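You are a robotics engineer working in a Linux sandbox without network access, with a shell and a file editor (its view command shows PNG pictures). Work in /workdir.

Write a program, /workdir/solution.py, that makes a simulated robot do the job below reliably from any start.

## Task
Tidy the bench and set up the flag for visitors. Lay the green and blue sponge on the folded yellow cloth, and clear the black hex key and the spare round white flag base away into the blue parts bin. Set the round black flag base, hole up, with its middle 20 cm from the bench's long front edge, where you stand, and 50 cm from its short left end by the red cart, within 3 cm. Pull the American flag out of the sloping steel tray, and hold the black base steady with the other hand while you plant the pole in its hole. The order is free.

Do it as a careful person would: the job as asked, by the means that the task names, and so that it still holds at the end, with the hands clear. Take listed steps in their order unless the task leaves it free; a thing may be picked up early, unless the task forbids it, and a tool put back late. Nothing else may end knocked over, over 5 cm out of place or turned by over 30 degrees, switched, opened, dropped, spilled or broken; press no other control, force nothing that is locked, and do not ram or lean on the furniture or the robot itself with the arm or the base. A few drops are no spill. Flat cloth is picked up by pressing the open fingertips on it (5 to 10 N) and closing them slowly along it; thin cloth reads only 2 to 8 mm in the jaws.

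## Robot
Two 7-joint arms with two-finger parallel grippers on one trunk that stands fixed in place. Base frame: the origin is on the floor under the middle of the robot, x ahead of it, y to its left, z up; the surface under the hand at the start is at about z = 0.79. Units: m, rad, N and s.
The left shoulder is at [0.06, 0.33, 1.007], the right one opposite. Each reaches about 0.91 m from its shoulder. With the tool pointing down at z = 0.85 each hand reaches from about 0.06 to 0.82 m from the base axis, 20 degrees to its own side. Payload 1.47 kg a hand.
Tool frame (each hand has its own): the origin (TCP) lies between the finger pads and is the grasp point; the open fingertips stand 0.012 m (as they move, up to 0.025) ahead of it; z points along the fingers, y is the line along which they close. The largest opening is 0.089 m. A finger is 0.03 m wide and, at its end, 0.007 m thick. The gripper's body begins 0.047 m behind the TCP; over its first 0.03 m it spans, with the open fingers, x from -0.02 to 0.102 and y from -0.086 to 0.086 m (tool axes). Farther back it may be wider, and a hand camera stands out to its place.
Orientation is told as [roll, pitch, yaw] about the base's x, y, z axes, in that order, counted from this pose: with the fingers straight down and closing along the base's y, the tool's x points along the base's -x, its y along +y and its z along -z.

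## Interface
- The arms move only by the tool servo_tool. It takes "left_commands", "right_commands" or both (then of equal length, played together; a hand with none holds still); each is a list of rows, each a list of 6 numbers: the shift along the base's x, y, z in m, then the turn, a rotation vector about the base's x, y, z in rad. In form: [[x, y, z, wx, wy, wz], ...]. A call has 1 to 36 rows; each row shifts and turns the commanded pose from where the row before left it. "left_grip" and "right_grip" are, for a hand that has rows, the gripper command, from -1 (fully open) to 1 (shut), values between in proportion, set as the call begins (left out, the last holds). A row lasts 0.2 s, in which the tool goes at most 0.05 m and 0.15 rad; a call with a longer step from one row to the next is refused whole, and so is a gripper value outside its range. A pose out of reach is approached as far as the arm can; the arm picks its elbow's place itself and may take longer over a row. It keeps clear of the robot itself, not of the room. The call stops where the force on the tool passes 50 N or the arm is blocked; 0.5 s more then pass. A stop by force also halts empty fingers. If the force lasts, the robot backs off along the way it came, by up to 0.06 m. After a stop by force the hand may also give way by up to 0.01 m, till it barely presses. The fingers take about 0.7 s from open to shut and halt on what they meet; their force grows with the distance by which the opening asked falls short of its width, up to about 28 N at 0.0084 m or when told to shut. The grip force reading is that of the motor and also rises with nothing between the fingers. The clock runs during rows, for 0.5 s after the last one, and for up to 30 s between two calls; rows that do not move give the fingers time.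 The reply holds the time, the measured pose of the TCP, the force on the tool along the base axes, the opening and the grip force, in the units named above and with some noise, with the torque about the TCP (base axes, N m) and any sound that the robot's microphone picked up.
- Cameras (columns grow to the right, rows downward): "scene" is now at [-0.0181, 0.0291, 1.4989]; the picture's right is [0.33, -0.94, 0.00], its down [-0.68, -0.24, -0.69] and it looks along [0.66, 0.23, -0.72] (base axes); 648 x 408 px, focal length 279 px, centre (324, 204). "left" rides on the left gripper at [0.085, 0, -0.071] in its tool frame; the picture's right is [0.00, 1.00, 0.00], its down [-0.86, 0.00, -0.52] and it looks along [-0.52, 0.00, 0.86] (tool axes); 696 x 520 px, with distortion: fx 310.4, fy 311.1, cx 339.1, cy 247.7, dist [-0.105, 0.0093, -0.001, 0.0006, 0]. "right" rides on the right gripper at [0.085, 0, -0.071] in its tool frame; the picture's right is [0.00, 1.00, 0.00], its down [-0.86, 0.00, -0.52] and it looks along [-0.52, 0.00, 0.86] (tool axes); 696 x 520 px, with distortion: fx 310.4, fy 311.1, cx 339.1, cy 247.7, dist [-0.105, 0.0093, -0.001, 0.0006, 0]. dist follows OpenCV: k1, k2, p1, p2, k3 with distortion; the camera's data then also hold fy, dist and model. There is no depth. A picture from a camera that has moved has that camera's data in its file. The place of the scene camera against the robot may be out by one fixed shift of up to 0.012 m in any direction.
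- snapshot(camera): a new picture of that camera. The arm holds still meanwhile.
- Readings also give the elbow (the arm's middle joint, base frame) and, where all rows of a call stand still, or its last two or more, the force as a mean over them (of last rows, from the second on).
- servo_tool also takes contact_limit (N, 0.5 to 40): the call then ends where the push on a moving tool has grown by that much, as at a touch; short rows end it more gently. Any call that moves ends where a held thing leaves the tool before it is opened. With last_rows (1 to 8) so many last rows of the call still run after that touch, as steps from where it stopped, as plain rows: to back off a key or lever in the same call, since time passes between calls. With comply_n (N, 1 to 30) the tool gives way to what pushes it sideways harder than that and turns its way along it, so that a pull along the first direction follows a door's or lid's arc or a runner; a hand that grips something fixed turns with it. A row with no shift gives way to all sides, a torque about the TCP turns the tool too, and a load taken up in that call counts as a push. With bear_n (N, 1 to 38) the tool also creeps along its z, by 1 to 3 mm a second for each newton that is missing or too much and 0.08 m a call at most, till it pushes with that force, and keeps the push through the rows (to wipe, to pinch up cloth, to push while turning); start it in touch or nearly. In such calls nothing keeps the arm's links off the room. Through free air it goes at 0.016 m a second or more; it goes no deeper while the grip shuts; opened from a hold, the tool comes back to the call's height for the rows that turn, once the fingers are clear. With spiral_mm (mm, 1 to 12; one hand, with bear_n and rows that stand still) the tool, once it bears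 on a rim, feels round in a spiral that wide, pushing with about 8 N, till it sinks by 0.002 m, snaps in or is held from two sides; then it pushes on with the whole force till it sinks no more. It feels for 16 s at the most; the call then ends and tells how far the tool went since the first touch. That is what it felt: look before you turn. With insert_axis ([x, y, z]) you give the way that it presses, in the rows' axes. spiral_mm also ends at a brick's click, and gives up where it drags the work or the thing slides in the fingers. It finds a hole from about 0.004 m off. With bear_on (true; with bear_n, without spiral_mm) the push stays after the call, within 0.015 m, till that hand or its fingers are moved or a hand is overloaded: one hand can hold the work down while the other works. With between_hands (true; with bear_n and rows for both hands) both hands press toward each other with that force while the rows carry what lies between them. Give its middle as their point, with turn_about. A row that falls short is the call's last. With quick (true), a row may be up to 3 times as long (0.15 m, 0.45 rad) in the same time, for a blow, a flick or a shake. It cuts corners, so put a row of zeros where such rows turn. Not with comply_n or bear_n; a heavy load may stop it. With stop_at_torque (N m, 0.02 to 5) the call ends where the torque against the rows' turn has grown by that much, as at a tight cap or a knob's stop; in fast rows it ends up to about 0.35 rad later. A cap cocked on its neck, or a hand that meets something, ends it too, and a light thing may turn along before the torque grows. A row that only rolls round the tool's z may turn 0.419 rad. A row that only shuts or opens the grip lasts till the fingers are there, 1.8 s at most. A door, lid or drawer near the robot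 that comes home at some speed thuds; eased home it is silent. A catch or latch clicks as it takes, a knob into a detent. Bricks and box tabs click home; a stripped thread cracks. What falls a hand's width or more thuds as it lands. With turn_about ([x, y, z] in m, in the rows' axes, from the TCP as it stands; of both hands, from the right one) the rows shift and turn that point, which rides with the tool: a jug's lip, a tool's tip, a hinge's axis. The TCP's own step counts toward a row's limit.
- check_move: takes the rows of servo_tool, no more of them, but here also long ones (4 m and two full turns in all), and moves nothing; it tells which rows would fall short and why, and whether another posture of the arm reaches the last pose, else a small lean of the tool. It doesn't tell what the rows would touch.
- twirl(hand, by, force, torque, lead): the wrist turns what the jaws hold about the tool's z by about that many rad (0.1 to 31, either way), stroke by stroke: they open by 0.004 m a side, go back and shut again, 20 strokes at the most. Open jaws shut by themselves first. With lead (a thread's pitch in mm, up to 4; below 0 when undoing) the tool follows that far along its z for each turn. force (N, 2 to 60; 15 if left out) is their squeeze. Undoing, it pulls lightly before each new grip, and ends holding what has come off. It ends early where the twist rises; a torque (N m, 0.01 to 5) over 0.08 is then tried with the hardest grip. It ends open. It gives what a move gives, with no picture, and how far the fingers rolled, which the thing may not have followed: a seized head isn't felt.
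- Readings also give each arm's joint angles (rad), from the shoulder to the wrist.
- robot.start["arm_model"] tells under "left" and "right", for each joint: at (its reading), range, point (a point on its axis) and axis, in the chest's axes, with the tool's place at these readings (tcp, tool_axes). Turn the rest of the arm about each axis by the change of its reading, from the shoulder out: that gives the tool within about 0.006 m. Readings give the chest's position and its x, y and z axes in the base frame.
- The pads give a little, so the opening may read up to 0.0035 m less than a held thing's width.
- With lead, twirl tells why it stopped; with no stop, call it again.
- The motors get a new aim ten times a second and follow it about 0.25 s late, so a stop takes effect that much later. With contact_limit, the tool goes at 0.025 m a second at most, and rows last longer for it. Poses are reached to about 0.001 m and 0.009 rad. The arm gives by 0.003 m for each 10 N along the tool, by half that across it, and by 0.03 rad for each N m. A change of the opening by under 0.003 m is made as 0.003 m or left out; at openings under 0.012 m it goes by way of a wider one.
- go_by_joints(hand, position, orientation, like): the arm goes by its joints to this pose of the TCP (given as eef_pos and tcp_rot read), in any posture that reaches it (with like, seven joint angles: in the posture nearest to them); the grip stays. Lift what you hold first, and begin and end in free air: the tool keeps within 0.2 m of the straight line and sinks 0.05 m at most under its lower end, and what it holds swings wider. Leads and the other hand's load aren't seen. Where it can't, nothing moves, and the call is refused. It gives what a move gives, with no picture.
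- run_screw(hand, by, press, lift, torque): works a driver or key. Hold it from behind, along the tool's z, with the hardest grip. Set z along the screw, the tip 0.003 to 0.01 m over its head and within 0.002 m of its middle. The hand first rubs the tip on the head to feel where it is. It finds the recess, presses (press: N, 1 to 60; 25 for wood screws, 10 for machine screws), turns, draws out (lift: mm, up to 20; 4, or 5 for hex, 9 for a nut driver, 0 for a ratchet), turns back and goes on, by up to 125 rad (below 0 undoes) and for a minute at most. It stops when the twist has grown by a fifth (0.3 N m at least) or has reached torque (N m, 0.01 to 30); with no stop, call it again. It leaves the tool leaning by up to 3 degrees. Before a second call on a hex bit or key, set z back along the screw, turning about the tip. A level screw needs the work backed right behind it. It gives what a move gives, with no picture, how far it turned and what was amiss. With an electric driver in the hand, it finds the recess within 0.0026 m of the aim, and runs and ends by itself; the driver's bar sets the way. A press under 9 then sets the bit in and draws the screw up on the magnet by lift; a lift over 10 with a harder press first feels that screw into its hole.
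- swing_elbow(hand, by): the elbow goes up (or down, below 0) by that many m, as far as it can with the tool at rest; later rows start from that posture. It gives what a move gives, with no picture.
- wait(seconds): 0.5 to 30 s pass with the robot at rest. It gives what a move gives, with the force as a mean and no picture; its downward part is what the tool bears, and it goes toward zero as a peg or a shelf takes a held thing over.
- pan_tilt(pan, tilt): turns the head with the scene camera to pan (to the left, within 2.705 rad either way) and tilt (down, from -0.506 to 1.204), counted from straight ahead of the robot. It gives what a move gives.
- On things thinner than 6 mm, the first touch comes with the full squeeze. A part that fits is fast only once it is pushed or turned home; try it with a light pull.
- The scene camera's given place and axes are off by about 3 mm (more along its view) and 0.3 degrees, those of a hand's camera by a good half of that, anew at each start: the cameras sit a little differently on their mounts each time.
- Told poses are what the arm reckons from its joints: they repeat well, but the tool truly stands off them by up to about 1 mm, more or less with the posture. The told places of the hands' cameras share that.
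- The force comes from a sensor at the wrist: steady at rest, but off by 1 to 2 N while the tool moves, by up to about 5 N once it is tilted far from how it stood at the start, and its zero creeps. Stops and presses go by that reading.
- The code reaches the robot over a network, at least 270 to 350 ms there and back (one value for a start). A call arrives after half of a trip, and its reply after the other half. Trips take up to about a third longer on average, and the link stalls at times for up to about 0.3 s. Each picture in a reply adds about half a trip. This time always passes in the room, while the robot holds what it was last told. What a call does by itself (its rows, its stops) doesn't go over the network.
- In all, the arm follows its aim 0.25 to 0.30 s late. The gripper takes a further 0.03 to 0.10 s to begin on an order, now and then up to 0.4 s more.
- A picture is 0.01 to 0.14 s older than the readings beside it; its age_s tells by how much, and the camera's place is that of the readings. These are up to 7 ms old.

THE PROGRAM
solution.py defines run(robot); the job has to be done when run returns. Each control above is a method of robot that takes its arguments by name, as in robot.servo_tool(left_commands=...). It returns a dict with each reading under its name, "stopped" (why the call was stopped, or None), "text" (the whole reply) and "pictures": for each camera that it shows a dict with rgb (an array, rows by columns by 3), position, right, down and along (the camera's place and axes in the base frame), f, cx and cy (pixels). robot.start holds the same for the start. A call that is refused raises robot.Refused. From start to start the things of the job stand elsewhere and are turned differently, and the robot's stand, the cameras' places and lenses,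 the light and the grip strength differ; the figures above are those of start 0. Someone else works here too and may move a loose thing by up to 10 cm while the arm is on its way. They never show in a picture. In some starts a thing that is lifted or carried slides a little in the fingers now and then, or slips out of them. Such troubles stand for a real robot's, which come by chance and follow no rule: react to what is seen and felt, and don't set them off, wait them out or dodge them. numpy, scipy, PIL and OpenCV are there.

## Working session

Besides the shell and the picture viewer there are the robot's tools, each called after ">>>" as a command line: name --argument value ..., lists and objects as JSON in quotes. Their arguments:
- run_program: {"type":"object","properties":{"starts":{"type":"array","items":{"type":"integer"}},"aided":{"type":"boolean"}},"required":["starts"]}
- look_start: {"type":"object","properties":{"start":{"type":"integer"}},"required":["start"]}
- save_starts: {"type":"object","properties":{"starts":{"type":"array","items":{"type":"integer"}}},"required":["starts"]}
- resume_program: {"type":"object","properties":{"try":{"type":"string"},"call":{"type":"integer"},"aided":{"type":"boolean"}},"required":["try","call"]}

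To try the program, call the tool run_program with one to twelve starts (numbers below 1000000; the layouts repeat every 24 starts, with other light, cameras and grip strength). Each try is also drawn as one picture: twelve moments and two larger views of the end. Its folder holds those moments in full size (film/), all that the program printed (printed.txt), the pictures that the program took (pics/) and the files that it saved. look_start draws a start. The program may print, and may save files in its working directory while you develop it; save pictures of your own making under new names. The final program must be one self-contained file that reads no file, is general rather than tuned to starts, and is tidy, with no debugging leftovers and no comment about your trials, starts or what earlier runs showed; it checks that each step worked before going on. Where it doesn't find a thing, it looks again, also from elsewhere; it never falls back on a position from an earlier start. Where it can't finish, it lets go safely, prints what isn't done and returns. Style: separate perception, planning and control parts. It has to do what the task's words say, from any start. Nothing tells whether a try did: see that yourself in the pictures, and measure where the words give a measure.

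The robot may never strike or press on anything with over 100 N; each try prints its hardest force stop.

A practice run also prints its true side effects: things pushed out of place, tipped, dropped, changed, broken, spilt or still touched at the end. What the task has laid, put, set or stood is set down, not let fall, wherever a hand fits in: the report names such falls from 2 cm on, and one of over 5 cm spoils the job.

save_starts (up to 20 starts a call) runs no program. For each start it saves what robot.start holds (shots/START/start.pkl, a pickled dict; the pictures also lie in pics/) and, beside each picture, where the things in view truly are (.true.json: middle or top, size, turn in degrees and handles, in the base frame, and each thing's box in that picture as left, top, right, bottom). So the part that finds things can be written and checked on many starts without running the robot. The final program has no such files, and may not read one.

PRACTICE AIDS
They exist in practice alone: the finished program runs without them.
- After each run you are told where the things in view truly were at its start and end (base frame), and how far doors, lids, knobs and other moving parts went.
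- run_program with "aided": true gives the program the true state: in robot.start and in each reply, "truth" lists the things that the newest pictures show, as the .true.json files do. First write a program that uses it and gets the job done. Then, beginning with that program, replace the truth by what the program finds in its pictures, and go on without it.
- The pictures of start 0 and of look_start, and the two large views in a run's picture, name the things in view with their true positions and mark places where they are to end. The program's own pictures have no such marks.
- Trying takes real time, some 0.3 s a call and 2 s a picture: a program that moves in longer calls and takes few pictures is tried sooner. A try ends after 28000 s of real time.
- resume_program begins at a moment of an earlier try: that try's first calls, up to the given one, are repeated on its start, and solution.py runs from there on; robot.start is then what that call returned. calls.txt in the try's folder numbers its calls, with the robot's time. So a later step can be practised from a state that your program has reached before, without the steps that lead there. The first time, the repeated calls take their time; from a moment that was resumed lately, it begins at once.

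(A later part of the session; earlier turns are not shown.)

```bash
cd /workdir; cat src/p1_shapes.py; sed -n 1,200p src/p2_perception.py
```

```text
"""Tidy the bench and plant the flag with a two-armed robot.

The parts, in order: shapes (sizes of the things, the furniture and the hands), perception
(pictures to places), planning (places to arm postures and paths), control (guarded moves)
and the job itself. Lengths are in m, angles in rad, forces in N, all in the base frame.
"""
import copy
import heapq
import itertools
from dataclasses import dataclass, field, replace

import cv2
import numpy as np
from numpy.lib.stride_tricks import sliding_window_view
from scipy.spatial import ConvexHull
from scipy.spatial.transform import Rotation

# ======================================================================================
# Shapes
# ======================================================================================

BENCH_Z = 0.79
BENCH_DEPTH, BENCH_LENGTH = 0.76, 1.38
EDGE_TRIM = 0.004
GOAL_ON_BENCH = (0.20 + EDGE_TRIM, -0.50 - EDGE_TRIM)

SPONGE = (0.089, 0.060, 0.032)
CLOTH = (0.123, 0.123, 0.018)
BIN = (0.150, 0.100, 0.065)
BLOCK = (0.055, 0.075, 0.027)
SCALE = (0.215, 0.165, 0.022)
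PIN_HEIGHT = 0.105
KEY_LONG, KEY_SHORT, KEY_THICK = 0.0925, 0.0335, 0.005
DISC_RADIUS, DISC_THICK = 0.036, 0.005
BOSS_RADIUS, BOSS_HEIGHT = 0.009, 0.032
HOLE_DEPTH = 0.025
POLE_LENGTH, POLE_BARE, POLE_RADIUS = 0.278, 0.151, 0.0025
POLE_GRIP = 0.10
FULL_OPENING = 0.089
CAMERA_AT = np.array([0.085, 0.0, -0.071])

UP = np.array([0.0, 0.0, 1.0])
TOOL_DOWN = np.diag([-1.0, 1.0, -1.0])
SIDES = ("left", "right")
HOMES = {"sponge": "cloth", "key": "bin", "white": "bin", "black": None}
THIN = ("key", "flag")
SUPPORTS = {"cloth": (CLOTH[2],), "bin": (0.004, 0.014, 0.024)}


def unit(v):
    v = np.asarray(v, float)
    return v / np.linalg.norm(v, axis=-1, keepdims=True)


def turn(vector):
    return Rotation.from_rotvec(vector).as_matrix()


def turn_between(start, end):
    """Rotation vector that takes the axes `start` to the axes `end`."""
    return Rotation.from_matrix(end @ np.swapaxes(start, -1, -2)).as_rotvec()


def align(a, b):
    """Shortest rotation that takes the direction a to the direction b."""
    axis = np.cross(a, b)
    size = np.linalg.norm(axis)
    return turn(axis / size * np.arctan2(size, a @ b)) if size > 1e-9 else np.eye(3)


def heading(angle):
    return np.array([np.cos(angle), np.sin(angle), 0.0])


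def wrap(angle, period=2 * np.pi):
    return (angle + period / 2) % period - period / 2


def tool_axes(yaw, pitch=0.0, roll=0.0):
    """Fingers down, the camera behind them along the heading yaw; pitch swings them ahead."""
    return turn(UP * yaw) @ turn([0, -pitch, 0]) @ turn([roll, 0, 0]) @ TOOL_DOWN


def box(xs, ys, zs):
    return np.array(list(itertools.product(xs, ys, zs)), float)


def block(size):
    return box((-size[0] / 2, size[0] / 2), (-size[1] / 2, size[1] / 2), (0, size[2]))


def ring(radius, z, count=12):
    a = np.arange(count) * 2 * np.pi / count
    return np.c_[radius * np.cos(a), radius * np.sin(a), np.full(count, z)]


def half_spaces(points):
    return np.unique(ConvexHull(points).equations.round(5), axis=0)


@dataclass
class Place:
    """Where a thing lies: the point under its middle, its turn, and how well it was seen."""
    point: np.ndarray
    yaw: float = 0.0
    quality: float = 1.0
    form: object = None

    def to_base(self, local):
        return np.asarray(local, float) @ turn(UP * self.yaw).T + self.point

    def to_local(self, points):
        return (np.asarray(points, float) - self.point) @ turn(UP * self.yaw)

    def distance(self, other):
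        return float(np.linalg.norm((self.point - other.point)[:2]))


@dataclass
class Pole:
    """The flag's pole: its bare end, the direction from there to the flag, and the side to which that flies."""
    tip: np.ndarray
    axis: np.ndarray
    fly: np.ndarray

    def at(self, distance):
        return self.tip + np.multiply.outer(distance, self.axis)

    def out_of(self, point, axes):
        """The pole, given in a tool's frame, in the base frame."""
        return Pole(axes @ self.tip + point, axes @ self.axis, axes @ self.fly)

    def into(self, point, axes):
        return Pole((self.tip - point) @ axes, self.axis @ axes, self.fly @ axes)

    def spheres(self):
        along = np.linspace(0.004, POLE_LENGTH, 24)
        return np.c_[self.at(along), np.where(along > POLE_BARE, 0.012, 0.004)]

    def parts(self):
        """The convex parts of the pole and of the room that its cloth may take."""
        hem = [self.at(height) + 0.12 * turn(self.axis * a) @ self.fly
               for height in (0.09, 0.2) for a in (-0.65, 0, 0.65)]
        cores = self.at(np.array([0, POLE_LENGTH])), np.vstack([self.at(np.array([POLE_BARE, POLE_LENGTH])), hem])
        return [(core[:, None] + box(*[(-0.004, 0.004)] * 3)).reshape(-1, 3) for core in cores]


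# Convex parts in each thing's own frame. The bin's low front wall is at its +x end.
BIN_WALLS = [box((-0.075, 0.075), (0.045, 0.050), (0, BIN[2])),
             box((-0.075, 0.075), (-0.050, -0.045), (0, BIN[2])),
             box((-0.075, -0.061), (-0.050, 0.050), (0, BIN[2])),
             box((0.069, 0.075), (-0.050, 0.050), (0, 0.035))]
BASE_PARTS = [np.vstack([ring(DISC_RADIUS, 0), ring(DISC_RADIUS, DISC_THICK + 0.002)]),
              np.vstack([ring(0.013, DISC_THICK, 8), ring(BOSS_RADIUS, BOSS_HEIGHT, 8)])]
PARTS = {"sponge": [block(SPONGE)], "cloth": [block(CLOTH)], "bin": BIN_WALLS,
         "white": BASE_PARTS, "black": BASE_PARTS, "scale": [block(SCALE)],
         "block": [block(BLOCK), box((0.006, 0.028), (-0.036, 0.036), (0, PIN_HEIGHT))]}

# Fixed furniture in the bench's frame: the origin is its front left corner, x runs from
# the front edge to the back and y to the left, so the top lies at negative y.
TRAY = [np.vstack([box((0.440, 0.78), (-0.285,), (0, 0.205)),
                   box((0.440, 0.78), (0.135,), (0, 0.095))]),
        np.array([(x, y, z + dz) for dz in (0, 0.038) for x, y, z in (
            (0.441, -0.27, 0.143), (0.443, -0.317, 0.156), (0.487, -0.375, 0.171),
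            (0.71, -0.44, 0.190), (0.78, -0.39, 0.176), (0.78, -0.27, 0.143))])]
SURROUNDS = [box((0.50, 0.78), (-0.2, 0.135), (0, 0.25)),
             box((0.35, 0.85), (0.0, 0.45), (0, 0.06)),
             box((0.35, 0.78), (-1.20, -0.88), (0, 0.13)),
             box((0.22, 0.78), (-1.45, -1.17), (0, 0.33))]
OVER_TRAY = box((0.43, 0.58), (-0.33, -0.08), (0.14, 0.46))
LOW_OVER_BENCH = box((0.0, 0.6), (-0.9, 0.0), (0.0, 0.21))
TRAY_TOP_CORNER, TRAY_NORMAL, TRAY_FLY = (0.48, -0.275, 0.155), (0.0, 0.259, 0.966), (0.8, 0.6, 0.0)

# The robot's own stand and head, in the base frame.
TRUNK = [box((-0.15, 0.17), (-0.45, 0.45), (0.0, 0.76)), box((-0.10, 0.06), (-0.07, 0.11), (0.7, 1.58)),
         box((-0.01, 0.13), (0.26, 0.40), (0.7, 0.88)), box((-0.01, 0.13), (-0.40, -0.26), (0.7, 0.88))]


def parts_of(name, place, margin=0.0):
    """The convex parts of a thing where it lies, each widened by the margin."""
    if name == "sponge":
        parts = [block(place.form)]
    elif name == "key":
        half, thick = KEY_LONG / 2, KEY_THICK / 2
        parts = [box((-half, half), (-thick, thick), (0, KEY_THICK)),
                 box((half - thick, half + thick), (0, place.form * KEY_SHORT), (0, KEY_THICK))]
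    else:
        parts = PARTS[name]
    if margin:
        parts = [(part[:, None] + ring(margin, 0, 4)).reshape(-1, 3) for part in parts]
    return [place.to_base(part) for part in parts]


def fingertip(opening):
    """How far the fingertips stand ahead of the TCP."""
    return float(np.interp(opening, (0, 0.022, 0.044, 0.067, 0.089),
                           (0.0245, 0.0252, 0.0235, 0.0194, 0.0123)))


def finger_spheres(opening):
    tip, half = fingertip(opening), opening / 2
    spheres = []
    for s in (-1, 1):
        spheres += [(x, s * (half + 0.003), tip - 0.004, 0.004) for x in (-0.011, 0, 0.011)]
        spheres += [(x, s * (half + 0.006), tip - back, 0.007)
                    for x in (-0.008, 0.008) for back in (0.015, 0.030)]
    return np.array(spheres)


def palm_spheres(opening):
    """Links, body, camera and flange of a hand, as rows of x, y, z and radius."""
    tip = fingertip(opening)
    joint = np.array([opening / 2 + 0.009, tip - 0.044])
    knuckle = np.array([np.interp(opening, (0, 0.044, 0.089), (0.045, 0.064, 0.078)),
                        tip - np.interp(opening, (0, 0.044, 0.089), (0.064, 0.071, 0.077))])
    links = [joint + t * (knuckle - joint) for t in (0, 0.33, 0.67, 1)]
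    spheres = [(0, s * y, z, 0.009) for s in (-1, 1) for y, z in links]
    spheres += [(x, y, -0.058, 0.012) for x in (-0.009, 0.019) for y in np.linspace(-0.04, 0.04, 5)]
    spheres += [(0.004, y, -0.078, 0.029) for y in (-0.026, 0, 0.026)]
    spheres += [(0.001, y, z, r) for y in (-0.014, 0.014) for z, r in ((-0.105, 0.035), (-0.135, 0.038))]
    spheres += [(0, 0, -0.175, 0.044), (0, 0.046, -0.162, 0.013), (0, -0.046, -0.162, 0.013),
                (-0.042, 0, -0.091, 0.018), (-0.042, 0, -0.108, 0.018),
                (0.055, 0, -0.107, 0.009), (0.091, 0, -0.080, 0.019)]
    return np.array(spheres)


def carry(spheres, point, axes):
    """Spheres given in a tool's frame, in the base frame."""
    return np.c_[spheres[:, :3] @ axes.T + point, spheres[:, 3]]


# ======================================================================================
# Perception
# ======================================================================================

class View:
    """One picture with its camera, and which of its pixels nothing is known to hide."""
    COARSE = 4

    def __init__(self, picture, spheres=(), solids=()):
        self.rgb = np.asarray(picture["rgb"], np.float32)
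        self.position = np.asarray(picture["position"], float)
        u, _, vt = np.linalg.svd(np.array([picture[k] for k in ("right", "down", "along")], float))
        self.axes = u @ vt
        self.focal = np.array([picture["f"], picture.get("fy", picture["f"])], float)
        self.centre = np.array([picture["cx"], picture["cy"]], float) - 0.5
        self.dist = np.array(picture.get("dist", np.zeros(5)), float)
        rows, cols = (np.arange(n // self.COARSE) * self.COARSE + 1.5 for n in self.rgb.shape[:2])
        self.coarse_rays = self.rays(np.stack(np.meshgrid(cols, rows), -1))
        self.clear = np.ones(self.coarse_rays.shape[:2], bool)
        self.hide(spheres, solids)
        self.tone, self.glare = None, None

    def distort(self, xy):
        k1, k2, p1, p2, k3 = self.dist
        x, y = xy[..., 0], xy[..., 1]
        r2 = x * x + y * y
        gain = 1 + r2 * (k1 + r2 * (k2 + r2 * k3))
        return np.stack([x * gain + 2 * p1 * x * y + p2 * (r2 + 2 * x * x),
                         y * gain + p1 * (r2 + 2 * y * y) + 2 * p2 * x * y], -1)

    def rays(self, pixels):
        seen = (np.asarray(pixels, float) - self.centre) / self.focal
        xy = seen.copy()
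        for _ in range(15):
            xy += seen - self.distort(xy)
        return unit(np.concatenate([xy, np.ones_like(xy[..., :1])], -1) @ self.axes)

    def project(self, points):
        local = (np.asarray(points, float) - self.position) @ self.axes.T
        xy = np.clip(local[..., :2] / np.maximum(local[..., 2:], 1e-3), -3, 3)
        pixels = self.distort(xy) * self.focal + self.centre
        return np.where(local[..., 2:] > 1e-3, pixels, -1e3)

    def cast(self, points, z):
        """Where the lines of sight through these points meet the level z."""
        sight = np.asarray(points, float) - self.position
        return self.position + sight * (z - self.position[2]) / np.minimum(sight[..., 2:], -1e-4)

    def hide(self, spheres=(), solids=()):
        for sphere in spheres:
            to = sphere[:3] - self.position
            if to @ to > sphere[3] ** 2:
                self.clear &= self.coarse_rays @ to < np.sqrt(to @ to - sphere[3] ** 2)
        for planes in solids:
            rate = self.coarse_rays @ planes[:, :3].T + 1e-9
            hit = -(planes[:, :3] @ self.position + planes[:, 3]) / rate
            enter = np.where(rate < 0, hit, 0).max(-1)
            self.clear &= enter > np.where(rate > 0, hit, np.inf).min(-1)

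    def behind(self, solids):
        """A copy in which these solids, too, hide what lies behind them."""
        other = copy.copy(self)
        other.clear = self.clear.copy()
        other.hide(solids=solids)
        return other

    def balance(self, on_bench):
        """Sets tone: log brightness, redness and blueness of each pixel against the bench;
        and glare: the brightness from which on a pixel is washed out."""
        tone = np.log(self.rgb + 8)
        tone = np.stack([tone.mean(-1), tone[..., 0] - tone[..., 1], tone[..., 2] - tone[..., 1]], -1)
        small = cv2.resize(tone, self.clear.shape[::-1], interpolation=cv2.INTER_AREA)
        grey = (self.clear & (np.abs(small[..., 1] - 0.02) < 0.16) & (np.abs(small[..., 2] + 0.08) < 0.2)
                & (small[..., 0] < np.log(185)))
        top = grey & on_bench(self.cast(self.position + self.coarse_rays, BENCH_Z))
        chosen = top if top.sum() > 150 else grey
        neutral = np.median(small[chosen], axis=0) if chosen.any() else np.float32((4.6, 0, -0.08))
        self.tone, self.glare = tone - neutral, np.log(230) - neutral[0]
        return self

    def sample(self, points):
        """Tone at a sheet (rows, columns, 3) of points, and which of them are in sight."""
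        pixels = self.project(points).astype(np.float32)
        tone = cv2.remap(self.tone, pixels, None, cv2.INTER_LINEAR, borderMode=cv2.BORDER_REPLICATE)
        clear = cv2.remap(self.clear.astype(np.uint8), (pixels - 1.5) / self.COARSE, None, cv2.INTER_NEAREST)
        return tone, clear > 0

    def sees(self, points):
        return float(self.sample(np.reshape(points, (1, -1, 3)))[1].mean())


class Sheet:
    """A picture laid onto a plane, whose two axes run along the rows and the columns."""

    def __init__(self, view, corner, axes, size, step):
        self.view, self.corner, self.axes, self.step = view, corner, np.array(axes, float), step
        rows, cols = (np.arange(0, length, step) for length in size)
        self.points = corner + rows[:, None, None] * self.axes[0] + cols[None, :, None] * self.axes[1]
        tone, self.clear = view.sample(self.points)
        self.light, self.red, self.blue = (np.ascontiguousarray(tone[..., i]) for i in range(3))
        self.tint = cv2.blur(self.blue - self.red, (3, 3))

    @classmethod
    def level(cls, view, area, z, step):
        """The level z over an area, without the parts that are seen too flatly."""
        sheet = cls(view, np.r_[area[0][:2], z], np.eye(3)[:2], area[1][:2] - area[0][:2], step)
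        sheet.clear &= unit(view.position - sheet.points)[..., 2] > 0.3
        return sheet

    @classmethod
    def facing(cls, view, middle, along, size, step):
        """A plane through a point that holds the direction `along` and faces the camera."""
        axes = np.array([unit(along), unit(np.cross(along, middle - view.position))])
        return cls(view, middle - np.array(size) / 2 @ axes, axes, size, step)

    def cells(self, points):
        """Row and column in which points appear."""
        normal = np.cross(*self.axes)
        depth = (self.corner - self.view.position) @ normal
        sight = np.asarray(points, float) - self.view.position
        hits = self.view.position + sight / np.maximum(sight @ normal / depth, 0.05)[..., None]
        return (hits - self.corner) @ self.axes.T / self.step

    def read(self, layer, points):
        """Interpolated values of a layer of a level sheet, at any array of x and y."""
        cells = ((points - self.corner[:2]) / self.step).astype(np.float32)
        flat = cells.reshape(-1, 2)[:, ::-1]
        padded = np.pad(flat, ((0, -len(flat) % 1024), (0, 0))).reshape(-1, 1024, 2)
        values = cv2.remap(layer.astype(np.float32), padded, None, cv2.INTER_LINEAR, borderValue=np.nan)
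        return values.ravel()[:len(flat)].reshape(cells.shape[:-1])

    def outline(self, parts):
        """Mask of what the convex parts cover."""
        mask = np.zeros(self.clear.shape, np.uint8)
        for part in parts:
            cells = np.clip(self.cells(part)[:, ::-1], -3000, 3000)
            cv2.fillConvexPoly(mask, cv2.convexHull(np.round(cells * 16).astype(np.int32)), 1, shift=4)
        return mask > 0

    def blobs(self, mask, least_area):
        """Middles of the patches of a mask, the largest first."""
        mask = cv2.morphologyEx(mask.astype(np.uint8), cv2.MORPH_OPEN, square(3))
        _, _, stats, middles = cv2.connectedComponentsWithStats(mask)
        order = 1 + np.argsort(-stats[1:, cv2.CC_STAT_AREA])
        return [self.corner + middles[i][::-1] * self.step @ self.axes for i in order
                if stats[i, cv2.CC_STAT_AREA] * self.step ** 2 >= least_area]

    def over(self, bench, margin=0.0):
        """Which cells have the bench's top behind them."""
        return on_top(bench, self.view.cast(self.points, BENCH_Z), margin)


def around(point, reach):
    return np.asarray(point[:2]) - reach, np.asarray(point[:2]) + reach


def widen(area, by):
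    return area[0] - by, area[1] + by


def within(area, points):
    return np.all((points[..., :2] >= area[0]) & (points[..., :2] <= area[1]), -1)


def ramp(values, low, high):
    return np.clip((values - low) / (high - low), 0, 1)


def square(side):
    return np.ones((side, side), np.uint8)


def narrow_peaks(layer, width):
    """How far a layer rises over its surroundings, in features of less than this many cells across."""
    return cv2.morphologyEx(layer, cv2.MORPH_TOPHAT, cv2.getStructuringElement(cv2.MORPH_ELLIPSE, (width, width)))


def mean_seen(values, least):
    """Mean along the last axis of the values that aren't nan, filled up with zeros to the least count."""
    return np.nansum(values, -1) / np.maximum(np.isfinite(values).sum(-1), least)


def climb(score, start, steps, halvings, moves=25):
    """Pattern search for the highest score."""
    best, steps = np.array(start, float), np.array(steps, float)
    top = score(best)
    for _ in range(halvings + 1):
        for _ in range(moves):
            tries = best + np.vstack([np.diag(steps), -np.diag(steps)])
            scores = [score(t) for t in tries]
            if max(scores) <= top:
                break
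            best, top = tries[int(np.argmax(scores))], max(scores)
        steps /= 2
    return best, top


def on_top(bench, points, margin=0.0):
    local = bench.to_local(points)
    return ((local[..., 0] > margin) & (local[..., 0] < BENCH_DEPTH - margin)
```

```bash
cd /workdir; sed -n 200,720p src/p2_perception.py
```

```text
    return ((local[..., 0] > margin) & (local[..., 0] < BENCH_DEPTH - margin)
            & (local[..., 1] < -margin) & (local[..., 1] > margin - BENCH_LENGTH))


def work_area(bench):
    corners = bench.to_base(box((-0.07, 0.74), (0.07, -1.0), (0,)))
    return corners.min(0)[:2], corners.max(0)[:2]


def find_bench(views):
    """The bench's front left corner and its turn, from where its grey top gives way to floor."""
    sheets = [Sheet.level(view, np.array([(0.0, -0.7), (1.0, 1.15)]), BENCH_Z, 0.002) for view in views]
    rims = []
    for sheet in sheets:
        red, blue = (cv2.blur(layer, (3, 3)) for layer in (sheet.red, sheet.blue))
        top = (np.abs(red) < 0.09) & (np.abs(blue) < 0.12) & (np.abs(sheet.light) < 0.6) & sheet.clear
        rims.append((sheet, top, ((blue > 0.2) | (red > 0.3)) & sheet.clear))

    def edge_points(outward):
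        shift = tuple(int(n) for n in -np.array(outward))
        found = []
        for sheet, top, beyond in rims:
            inside = np.all([np.roll(top, [-k * n for n in shift], (0, 1)) for k in (4, 8, 14, 22)], 0)
            outside = np.all([np.roll(beyond, [k * n for n in shift], (0, 1)) for k in (1, 3, 5)], 0)
            found.append(sheet.points[inside & outside & ~beyond][:, :2])
        return np.vstack(found)

    def strongest_line(points, angles):
        bins = np.arange(-1.5, 1.5, 0.002)
        votes = [np.convolve(np.histogram(points @ heading(a)[:2], bins)[0], np.ones(5), "same") for a in angles]
        i, j = np.unravel_index(np.argmax(votes), np.shape(votes))
        offsets = points @ heading(angles[i])[:2]
        near = np.abs(offsets - bins[j]) < 0.008
        return angles[i], offsets[near]

    yaw, front = strongest_line(edge_points((-1, 0)), np.radians(np.arange(-20, 20.1, 0.25)))
    _, left = strongest_line(edge_points((0, 1)), [yaw + np.pi / 2])
    if len(front) < 100 or len(left) < 50:
        return None
    corner = (np.median(front) + 0.002) * heading(yaw) + (np.median(left) - 0.002) * heading(yaw + np.pi / 2)
    return Place(corner + UP * BENCH_Z, yaw)


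def is_yellow(sheet):
    washed_out = (sheet.blue < -0.08) & (sheet.light > sheet.view.glare - 0.2)
    strong = (sheet.blue < -0.6) | (sheet.blue < -0.2) & (sheet.light > 0.15)
    return (strong | washed_out) & (sheet.red < -0.25 * sheet.blue - 0.03) & (sheet.red > -0.3)


def is_wood(sheet):
    return (sheet.blue < -0.14) & (sheet.red > -0.1 * sheet.blue) & (sheet.red < 0.55) & (sheet.light > -0.35)


def is_slate(sheet):
    return (cv2.blur(sheet.blue - 0.3 * sheet.light, (3, 3)) > 0.1) & (sheet.blue < 0.3) & (sheet.red > -0.15)


def is_red(sheet):
    return (sheet.red > 0.45) & (sheet.blue > -0.3)


def is_green(sheet):
    return (sheet.red < -0.17) & (sheet.blue < 0.08)


def is_blue(sheet):
    return (sheet.blue > 0.25) & (sheet.red < -0.12)


def is_sponge(sheet):
    return is_green(sheet) | (sheet.red < -0.2)


def plain_votes(colour):
    return lambda sheet, bench: colour(sheet) * 2.0 - 1


def cloth_votes(sheet, bench):
    return np.where(is_yellow(sheet), 1.0, is_sponge(sheet) * sheet.over(bench) - 1.0)


def bin_votes(sheet, bench):
    carpet = ~sheet.over(bench, 0.004) & is_blue(sheet) & (sheet.blue < 0.56)
    return np.where(carpet | (sheet.light > 0.55), 0.0, is_blue(sheet) * 2.0 - 1)


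def sponge_votes(sheet, bench):
    carpet = ~sheet.over(bench, 0.004) & is_blue(sheet)
    return np.where(carpet, 0.0, is_sponge(sheet) * 2.0 - 1)


@dataclass
class ColouredFinder:
    """Finds a thing by laying its outline on votes: 1 for it, -1 against it, 0 unknown."""
    colour: object
    votes: object
    shapes: dict
    least_area: float
    yaws: object
    least_quality: float
    least_rating: float = 0.6

    def fit(self, view, bench, start, yaws, step):
        """The best place near `start`; its quality is the agreement, given with the share in sight."""
        parts = self.shapes[start.form]
        corners = np.vstack(parts)
        middle = start.point + UP * corners[:, 2].max() / 2
        size = 2 * np.linalg.norm(corners, axis=1).max() + 0.1
        sheet = Sheet.facing(view, middle, np.cross(middle - view.position, view.axes[0]), (size, size), 0.0015)
        votes = self.votes(sheet, bench) * sheet.clear

        def place_at(state):
            return replace(start, point=np.r_[state[:2], start.point[2]], yaw=state[2])

        def mask(state):
            return sheet.outline([place_at(state).to_base(part) for part in parts])

        def score(state):
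            return float(votes[mask(state)].sum())

        states = sorted(((*start.point[:2], yaw) for yaw in yaws), key=score, reverse=True)
        fits = [climb(score, state, (step, step, 12 * step), 3, 25 if len(yaws) > 1 else 1) for state in states[:4]]
        state = max(fits, key=lambda fit: fit[1])[0]
        inside = mask(state)
        rim = (cv2.dilate(inside.astype(np.uint8), square(13)) > 0) & ~inside
        agree, against = (votes[inside] > 0).sum(), (votes[inside] < 0).sum() + (votes[rim] > 0).sum()
        in_sight = (votes[inside] != 0).mean() if inside.any() else 0.0
        return replace(place_at(state), quality=agree / max(agree + against, 1)), in_sight

    def find(self, view, bench, area, z):
        height = np.vstack(next(iter(self.shapes.values())))[:, 2].max()
        sheet = Sheet.level(view, area, z + height / 2, 0.003)
        best = None
        for seed in sheet.blobs(self.colour(sheet) & sheet.clear & sheet.over(bench), self.least_area)[:3]:
            for rank, form in enumerate(self.shapes):
                place, in_sight = self.fit(view, bench, Place(np.r_[seed[:2], z], form=form),
                                           bench.yaw + np.array(self.yaws), 0.008)
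                place.quality *= min(1.0, 1.3 * in_sight) - 0.05 * bool(rank)
                if best is None or place.quality > best.quality:
                    best = place
                if place.quality > 0.85:
                    break
        return best

    def rate(self, view, bench, place):
        fitted, in_sight = self.fit(view, bench, place, [place.yaw], 0.003)
        return fitted.quality if in_sight > 0.15 else None


@dataclass
class DiscFinder:
    """Finds a flag base as a circle along which `strength` is greater inside than outside."""
    strength: object
    contrast: float
    least_quality: float
    least_rating: float = 0.33

    def rings(self, sheet, layer, centres, offsets):
        """The layer, in units of the least contrast, along circles that lie so far outside the rim."""
        circle = ring(1, 0, 32)[:, :2]
        return [sheet.read(layer, centres[..., None, :] + (DISC_RADIUS + r) * circle) / self.contrast for r in offsets]

    def search(self, view, bench, area, z, least_seen):
        step = 0.001 if np.ptp(area, axis=0).max() < 0.4 else 0.0015
        sheet = Sheet.level(view, widen(area, 0.05), z + DISC_THICK / 2, step)
        layer = np.where(sheet.clear, cv2.blur(self.strength(sheet), (3, 3)), np.nan)

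        def score(centres):
            *inside, near, far = self.rings(sheet, layer, centres, (-0.0035, -0.0015, 0.0005, 0.005, 0.011))
            shading = 1.3 * np.fmax(near - far, 0)
            return mean_seen(np.clip(np.max(inside, 0) - near - shading, -1, 1), least_seen)

        def sharpness(centre):
            inside, outside = self.rings(sheet, layer, centre, (-0.0018, 0.0018))
            return np.nansum(np.clip(inside - outside, -1, 2))

        filled = cv2.blur(np.nan_to_num(np.minimum(layer, 2 * self.contrast)), (int(0.05 / step),) * 2)
        likely = (filled > 0.2 * self.contrast) & within(area, sheet.points) & on_top(bench, sheet.points)
        centres = sheet.points[::2, ::2][likely[::2, ::2]][:, :2]
        if not len(centres):
            return None
        centre, _ = climb(sharpness, centres[np.argmax(score(centres))], (0.002, 0.002), 3, 4)
        return Place(np.r_[centre, z], 0.0, float(score(centre)))

    def find(self, view, bench, area, z):
        return self.search(view, bench, area, z, 24)

    def rate(self, view, bench, place):
        if view.sees(place.to_base(ring(DISC_RADIUS, DISC_THICK))) < 0.3:
            return None
        found = self.search(view, bench, around(place.point, 0.007), place.point[2], 8)
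        return found.quality if found else 0.0


def darkness(sheet):
    colourful = (np.abs(sheet.red) > 0.2) | (np.abs(sheet.blue - 0.05) > 0.27)
    return np.where(colourful, -0.1, 2.5 * sheet.blue - sheet.light)


def whiteness(sheet):
    return sheet.light - 1.5 * (np.abs(sheet.blue - 0.07) + np.abs(sheet.red))


class KeyFinder:
    """Finds the hex key as a dark L, by stations that stand out from both their sides: ten on the long arm
    and three on the short one; four more, beyond its ends, must not. Its place is the middle of the long arm,
    with yaw toward the bend; its form is 1, or -1 if it lies mirrored."""
    least_quality, least_rating = 0.8, 0.5

    def __init__(self):
        half = KEY_LONG / 2
        stations = np.array([(a, 0) for a in np.linspace(0.004 - half, half - 0.012, 10)]
                            + [(half, b) for b in (0.012, 0.020, KEY_SHORT - 0.005)]
                            + [(-half - 0.01, 0), (half + 0.012, 0), (half, KEY_SHORT + 0.01), (half, -0.011)])
        across = 0.007 * np.array([(0, 1)] * 10 + [(1, 0)] * 3 + [(0, 1)] * 2 + [(1, 0)] * 2)
        self.probes = np.stack([stations, stations + across, stations - across])

    def layer(self, view, area, z):
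        """A sheet, and a layer of it in which the key is a ridge."""
        sheet = Sheet.level(view, widen(area, 0.07), z + KEY_THICK / 2, 0.001)
        colour = np.maximum(np.abs(sheet.red) - 0.15, 0) + np.maximum(-sheet.blue - 0.12, 0)
        return sheet, cv2.blur(1.5 * np.clip(sheet.blue, -0.15, 0.15) - sheet.light - 2 * colour, (3, 3))

    def ridges(self, sheet, layer, centres, yaw, form):
        """How far each station stands out from both its sides; nan where it is hidden."""
        points = centres[..., None, None, :] + (self.probes * (1, form)) @ turn(UP * yaw)[:2, :2].T
        middle, left, right = np.moveaxis(sheet.read(layer, points), -2, 0)
        tints = sheet.read(sheet.tint, points[..., 1:, :, :])
        unlike = 0.5 * np.abs(left - right) + np.maximum(np.ptp(tints, axis=-2) - 0.08, 0)
        return middle - np.maximum(left, right) - unlike

    def score(self, sheet, layer, centres, yaw, form, full=0.15):
        r = np.clip(self.ridges(sheet, layer, centres, yaw, form) / full, -0.5, 1)
        return (0.6 * mean_seen(r[..., :10], 7) + 0.4 * mean_seen(r[..., 10:13], 2.5)
                - 0.4 * mean_seen(np.maximum(r[..., 13:], 0), 4))

    def find(self, view, bench, area, z):
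        sheet, layer = self.layer(view, area, z)
        thin = narrow_peaks(layer, 13)
        crest = (thin > 0.12) & (thin >= cv2.dilate(thin, square(3)) * 0.97)
        layer = np.where(sheet.clear, layer, np.nan)
        centres = sheet.points[crest & sheet.clear & within(area, sheet.points) & on_top(bench, sheet.points, 0.005)]
        if not len(centres):
            return None
        centres = centres[np.unique(np.round(centres / 0.002), axis=0, return_index=True)[1], :2]
        centres = centres[np.argsort(-sheet.read(thin, centres))[:2500]]
        leads = []
        for yaw, form in itertools.product(np.radians(np.arange(0, 360, 4)), (1, -1)):
            scores = self.score(sheet, layer, centres, yaw, form)
            leads.append((scores.max(), *centres[np.argmax(scores)], yaw, form))
        found = []
        for _, x, y, yaw, form in sorted(leads, reverse=True)[:5]:
            state, _ = climb(lambda s, f=form: self.score(sheet, layer, s[:2], s[2], f, 0.6),
                             (x, y, yaw), (0.002, 0.002, 0.03), 2)
            quality = float(self.score(sheet, layer, state[:2], state[2], form))
            found.append(Place(np.r_[state[:2], z], state[2], quality, form))
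        return max(found, key=lambda place: place.quality)

    def rate(self, view, bench, place):
        sheet, layer = self.layer(view, around(place.point, 0.0), place.point[2])
        centres = place.to_base(box((0,), np.linspace(-0.006, 0.006, 13), (0,)))[:, :2]
        ridges = np.vstack([self.ridges(sheet, np.where(sheet.clear, layer, np.nan), centres, place.yaw + slant,
                                        place.form)[:, :10] for slant in (-0.05, 0, 0.05)])
        if np.isfinite(ridges).sum(1).max() < 3:
            return None
        return float(mean_seen(np.clip(ridges / 0.1, -0.5, 1), 3).max())


def plane_through(a, b, c):
    normal = unit(np.cross(b - a, c - a))
    return np.r_[normal, -normal @ a]


def nearest_in(planes, point):
    """The point nearest to the given one that lies in all these planes."""
    planes = np.array(planes)
    return point - np.linalg.pinv(planes[:, :3], 0.05) @ (planes[:, :3] @ point + planes[:, 3])


def pole_in(planes, guess):
    """The pole nearest to the guess that lies in all these planes."""
    tip, upper = (nearest_in(planes, guess.at(distance)) for distance in (0.0, POLE_GRIP))
    return replace(guess, tip=tip, axis=unit(upper - tip))


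def sideways_slope(layer):
    return cv2.Sobel(cv2.GaussianBlur(layer, (0, 0), 0.8, sigmaY=1.5), cv2.CV_32F, 1, 0) / 8


def rod_strength(sheet):
    """How much each cell looks like the middle of a beige rod that runs down the sheet."""
    edges = np.hypot(sideways_slope(sheet.light), 2 * sideways_slope(sheet.blue))
    half = int(round(POLE_RADIUS / sheet.step))
    light, red, blue = (cv2.blur(layer, (half + 2, 7)) for layer in (sheet.light, sheet.red, sheet.blue))
    beige = np.maximum(ramp(-blue, -0.05, 0.12), 0.7 * ramp(light - sheet.view.glare, -0.08, 0.02))
    beige *= ramp(0.25 - np.abs(red - 0.06), 0, 0.1) * ramp(blue, -0.7, -0.5)
    both = np.sqrt(np.roll(edges, half, 1) * np.roll(edges, -half, 1))
    return (beige * both / (both + 0.04)).astype(np.float32)


def sight_pole(view, guess, span, reach, lean):
    """The plane in which a camera sees the bare pole, or None. It is sought over a span of its
    length, within a reach to each side of the guess and within a lean against it."""
    sheet = Sheet.facing(view, guess.at(np.mean(span)), guess.axis, (span[1] - span[0], 2 * reach), 0.0005)
    strength = np.where(sheet.clear, rod_strength(sheet) - 0.15, 0).astype(np.float32)
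    rows = np.arange(len(strength), dtype=np.float32)[:, None]
    from_middle = rows - rows.mean()

    def along(layer, columns, slope):
        cells = np.broadcast_arrays(np.float32(columns + slope * from_middle), rows)
        return cv2.remap(layer, np.dstack(cells), None, cv2.INTER_CUBIC)

    slopes = np.arange(-lean, lean, 2 / len(rows))
    sums = np.array([along(strength, np.arange(strength.shape[1]), slope).sum(0) for slope in slopes])
    best, column = np.unravel_index(np.argmax(sums), sums.shape)
    (column, slope), total = climb(lambda line: along(strength, *line).sum(), (column, slopes[best]),
                                   (0.5, 1 / len(rows)), 3)
    seen = along(sheet.clear.astype(np.float32), column, slope).sum()
    dev_log("pole line", "rival", round(float(np.delete(sums, np.arange(max(int(column) - 16, 0), min(int(column) + 16, sums.shape[1])), 1).max(initial=0)) * sheet.step, 4), round(total * sheet.step, 4), round(total / max(seen, 1), 2), "seen", round(seen * sheet.step, 3), "off", round(column * sheet.step - reach, 4), "slope", round(slope, 3))  #DEV
    if total * sheet.step < 0.008 or total < 0.2 * seen:
        return None
    ends = [sheet.corner + np.array([rows.mean() + s, column + slope * s]) * sheet.step @ sheet.axes for s in (-50, 50)]
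    return plane_through(view.position, *ends)


def with_tip(view, pole):
    """The pole with its end where the camera sees it end, or None if that isn't in sight."""
    sheet = Sheet.facing(view, pole.tip, pole.axis, (0.11, 0.02), 0.0005)
    strength = rod_strength(sheet)[:, 18:23].max(1)
    full = np.percentile(strength, 80)
    row = np.argmin(np.cumsum((strength - 0.55 * full) * sheet.clear[:, 20]))
    dev_log("tip", round(float(full), 2), round((row + 1) * sheet.step - 0.055, 4), "".join(str(int(min(s, 0.99) * 10)) if c else "." for s, c in zip(strength[::3], sheet.clear[::3, 20])))  #DEV
    if full < 0.2 or not 6 < row < len(strength) - 20 or not sheet.clear[row - 6:row + 12, 20].all():
        return None
    sight = abs(unit(view.position - pole.tip) @ pole.axis)
    near_rim = POLE_RADIUS * sight / np.sqrt(1 - sight ** 2)
    return replace(pole, tip=pole.at((row + 1) * sheet.step - 0.055 + near_rim))


def sight_base(view, place, reach):
    """The upright plane through the camera, within a reach of the place, that mirrors a flag base's edges best."""
    sheet = Sheet.facing(view, place.point + UP * 0.015, UP, (0.17, 0.13), 0.0004)
    near = sheet.outline(parts_of("black", place, 0.003 + reach)[:1]) & sheet.clear
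    smooth = cv2.GaussianBlur(sheet.light, (0, 0), 0.8, sigmaY=1.5)
    edges = (cv2.Sobel(smooth, cv2.CV_32F, 1, 0) + 1j * cv2.Sobel(smooth, cv2.CV_32F, 0, 1)) * near
    rows, columns = np.nonzero(near)
    weights = np.abs(np.cos(np.angle(edges[rows, columns])))

    def likeness(span):
        pairs = -edges[rows, columns] * edges[rows, (span - columns) % near.shape[1]]
        return np.sum(weights * np.sqrt(np.abs(pairs)) * np.maximum(np.cos(np.angle(pairs)), 0) ** 4)

    spans = near.shape[1] - 1 + np.arange(-int(2 * reach / sheet.step), int(2 * reach / sheet.step) + 1)
    scores = np.array([likeness(span) for span in spans])
    best = 1 + np.argmax(scores[1:-1])
    before, peak, after = scores[best - 1:best + 2]
    span = spans[best] + np.clip(0.5 * (after - before) / (2 * peak - before - after + 1e-9), -1, 1)
    middle = sheet.corner + span / 2 * sheet.step * sheet.axes[1]
    dev_log("base line", round(span / 2 * sheet.step - 0.065, 4), "peak", round(peak / (np.median(scores) + 1e-9), 2))  #DEV
    return plane_through(view.position, middle, middle + UP)


class FlagSight:
    """What a view shows of the fallen flag: its stripes, its gold top, and thin pale lines near them."""

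    def __init__(self, view, bench):
        sheet = self.sheet = Sheet.level(view, widen(work_area(bench), 0.15), BENCH_Z + 0.03, 0.0015)
        changes = cv2.morphologyEx((is_red(sheet) & sheet.clear).astype(np.uint8), cv2.MORPH_GRADIENT, square(3))
        striped = cv2.blur((changes & (sheet.light > 0)).astype(np.float32), (21, 21))
        self.stripes = next(iter(sheet.blobs((striped > 0.2) & sheet.over(bench, -0.15), 0.0006)), None)
        weakest_colour = sheet.light - (sheet.red + sheet.blue) / 3 + np.minimum(np.minimum(sheet.red, sheet.blue), 0)
        bench_edge = sheet.over(bench, -0.008) & ~sheet.over(bench, 0.008)
        pale = narrow_peaks(weakest_colour, 11) * ((striped < 0.12) & (np.abs(sheet.red) < 0.25) & ~bench_edge)
        gold = narrow_peaks(ramp(-sheet.blue, 0.4, 0.7) * (np.abs(sheet.red - 0.31) < 0.28), 17)
        self.marks = [np.where(sheet.clear, mark, np.nan) for mark in (
            ramp(pale, 0.1, 0.35), cv2.dilate(gold, square(4)), cv2.dilate(ramp(striped, 0.15, 0.25), square(31)))]
        crests = (pale > 0.2) & (pale > 0.8 * cv2.dilate(pale, square(3))) & sheet.clear
        self.lines = [] if self.stripes is None else self.planes_along(
            crests & within(around(self.stripes, 0.3), sheet.points))

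    def planes_along(self, crests):
        """The planes through the camera that hold the longest straight runs of these cells."""
        sheet, planes = self.sheet, []
        runs = cv2.HoughLinesP(crests.astype(np.uint8), 1, np.pi / 360, 20, minLineLength=25, maxLineGap=12)
        ends = [] if runs is None else sheet.corner + runs.reshape(-1, 2, 2)[..., ::-1] * sheet.step @ sheet.axes
        cells = sheet.points[crests]
        for a, b in sorted(ends, key=lambda pair: -np.linalg.norm(pair[0] - pair[1])):
            if all(np.abs(np.array([a, b]) @ plane[:3] + plane[3]).max() > 0.004 for plane in planes):
                offsets, along = cells - (a + b) / 2, unit(b - a)
                near = cells[(np.abs(offsets @ np.cross(UP, along)) < 0.004)
                             & (np.abs(offsets @ along) < np.linalg.norm(b - a) / 2 + 0.01)]
                middle = near.mean(0)
                along = np.linalg.svd(near - middle, full_matrices=False)[2][0]
                planes.append(plane_through(sheet.view.position, middle, middle + along))
        return planes[:20]

    def rate(self, line, stations):
        """How well the flag fits, with its stations begun at each point of a line that is spaced like them."""
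        spots = self.sheet.view.cast(line, self.sheet.corner[2])[:, :2]
        pale, gold, striped = (sliding_window_view(self.sheet.read(mark, spots), len(stations)) for mark in self.marks)
        bare = mean_seen(pale[:, (stations > 0) & (stations < POLE_BARE)], 30)
        beyond = mean_seen(pale[:, stations < -0.003], 4)
        top = mean_seen(gold[:, stations > POLE_LENGTH - 0.021], 4)
        cloth = mean_seen(striped[:, (stations > POLE_BARE) & (stations < POLE_BARE + 0.05)], 8)
        return (bare + 0.5 * top - 0.4 * beyond) * (0.4 + 0.6 * cloth)


def find_stripes(sights):
    """Where the lines of sight to the stripes meet."""
    return nearest_in([plane_through(sight.sheet.view.position, sight.stripes, sight.stripes + aside)
                       for sight in sights for aside in np.eye(3)[:2]], sights[0].stripes)


def find_fallen_flag(sights):
    """The pole, at any slope, that fits two or more sights best; None unless it fits them well."""
    stripes, stations = find_stripes(sights), np.arange(-0.021, POLE_LENGTH, 0.003)
    best, pole = 0.0, None
    for one, two in itertools.combinations(sights, 2):
        for a, b, sign in itertools.product(one.lines, two.lines, (1, -1)):
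            middle, axis = nearest_in([a, b], stripes), sign * unit(np.cross(a[:3], b[:3]) + 1e-9)
            if abs(a[:3] @ b[:3]) > 0.95 or np.linalg.norm(middle - stripes) > 0.14 or axis[2] < -0.45:
                continue
            line = middle + np.arange(-0.36, 0.22, 0.003)[:, None] * axis
            scores = sum(sight.rate(line, stations) for sight in sights)
            tips = line[:len(scores)] - stations[0] * axis
            lowest = tips[:, 2] + min(axis[2] * POLE_LENGTH, 0) - BENCH_Z
            scores *= (lowest > -0.012) & (lowest < 0.06)
            if scores.max() > best:
                aside = unit(np.cross(UP, axis))
                best, pole = scores.max(), Pole(tips[np.argmax(scores)], axis,
                                                aside if aside @ (stripes - middle) > 0 else -aside)
    dev_log("fallen fit", len(sights), round(float(best), 2), [len(s.lines) for s in sights]); pole and dev_pole("fallen", pole)  #DEV
    return pole if best > 1.9 + 0.2 * len(sights) else None


SPONGE_FORMS = (SPONGE, (SPONGE[0], SPONGE[2], SPONGE[1]), (SPONGE[1], SPONGE[2], SPONGE[0]))
FINDERS = {
    "bin": ColouredFinder(is_blue, bin_votes, {None: BIN_WALLS + [block((0.14, 0.09, 0.005))]},
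                          0.004, np.arange(24) * np.pi / 12, 0.72),
    "cloth": ColouredFinder(is_yellow, cloth_votes, {None: PARTS["cloth"]}, 0.003, np.arange(6) * np.pi / 12, 0.65),
    "block": ColouredFinder(is_wood, plain_votes(is_wood), {None: PARTS["block"][:1]}, 0.002, (-0.2, 0, 0.2), 0.45),
    "scale": ColouredFinder(is_slate, plain_votes(is_slate), {None: PARTS["scale"]}, 0.012, (-0.15, 0, 0.15), 0.68),
    "sponge": ColouredFinder(is_sponge, sponge_votes, {form: [block(form)] for form in SPONGE_FORMS},
                             0.0012, np.arange(12) * np.pi / 12, 0.8),
    "white": DiscFinder(whiteness, 0.4, 0.7),
    "black": DiscFinder(darkness, 0.14, 0.6),
    "key": KeyFinder()}


def best_of(places):
    return max(filter(None, places), key=lambda place: place.quality, default=None)


class Scene:
    """What is known of the bench and of the things on it."""

    def __init__(self, bench):
        self.bench = bench
        self.places = {}
        self.flag_solids = [bench.to_base(OVER_TRAY)]
        self.tray = [half_spaces(bench.to_base(part)) for part in TRAY]
        self.surrounds = [half_spaces(bench.to_base(part)) for part in SURROUNDS]
        self.trunk = [half_spaces(part) for part in TRUNK]

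    def goal(self):
        return self.bench.to_base((*GOAL_ON_BENCH, 0))

    def upright_in_tray(self):
        """A pole that stands square on the tray's upper end: where to begin looking for the flag."""
        return Pole(np.array(TRAY_TOP_CORNER), unit(TRAY_NORMAL), np.array(TRAY_FLY)).out_of(
            self.bench.point, turn(UP * self.bench.yaw))

    def lies_on(self, support, point, margin=0.0):
        if support not in self.places:
            return False
        size = {"cloth": CLOTH, "bin": BIN}[support]
        return bool(np.all(np.abs(self.places[support].to_local(point)[:2]) < np.array(size[:2]) / 2 - margin))

    def is_home(self, name, neatly=False):
        """Whether a thing lies where the job wants it."""
        point = self.places[name].point
        if HOMES[name] is None:
            return np.linalg.norm((point - self.goal())[:2]) < 0.018
        return self.lies_on(HOMES[name], point, 0.03 + 0.012 * neatly if name == "sponge" else 0.005)

    def things(self, without=(), margin=0.0):
        return [half_spaces(part) for name, place in self.places.items() if name not in without
                for part in parts_of(name, place, margin)]

    def solids(self, without=()):
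        flag = [] if "flag" in without else [half_spaces(part) for part in self.flag_solids]
        return self.tray + self.surrounds + self.trunk * ("trunk" not in without) + self.things(without) + flag

    def masked(self, name, view):
        """The view without the other things, which could hide this one or be taken for it."""
        harmless = (name, "cloth", "key") + ("bin",) * (name == "white")
        return view.behind(self.surrounds + self.things(harmless, 0.005))

    def find_in(self, name, view, area):
        """A sighting in one view; where that falls on the cloth or the bin, one at that height."""
        finder, view = FINDERS[name], self.masked(name, view)
        place = finder.find(view, self.bench, area, BENCH_Z)
        for support, heights in SUPPORTS.items() if place and name in HOMES else ():
            points = [view.cast(place.point, BENCH_Z + height) for height in heights]
            if self.lies_on(support, points[0]):
                return best_of(finder.find(view, self.bench, around(point, 0.05), point[2]) for point in points)
        return place

    def find(self, name, views, area=None):
        """The best sighting of a thing in these views, or None."""
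        place = best_of(self.find_in(name, view, work_area(self.bench) if area is None else area) for view in views)
        return place if place and place.quality >= FINDERS[name].least_quality else None

    def is_gone(self, name, view):
        """Whether the view shows that a thing is no longer where it was."""
        rating = FINDERS[name].rate(self.masked(name, view), self.bench, self.places[name])
        dev_log("rate", name, rating)  #DEV
        return rating is not None and rating < FINDERS[name].least_rating
```

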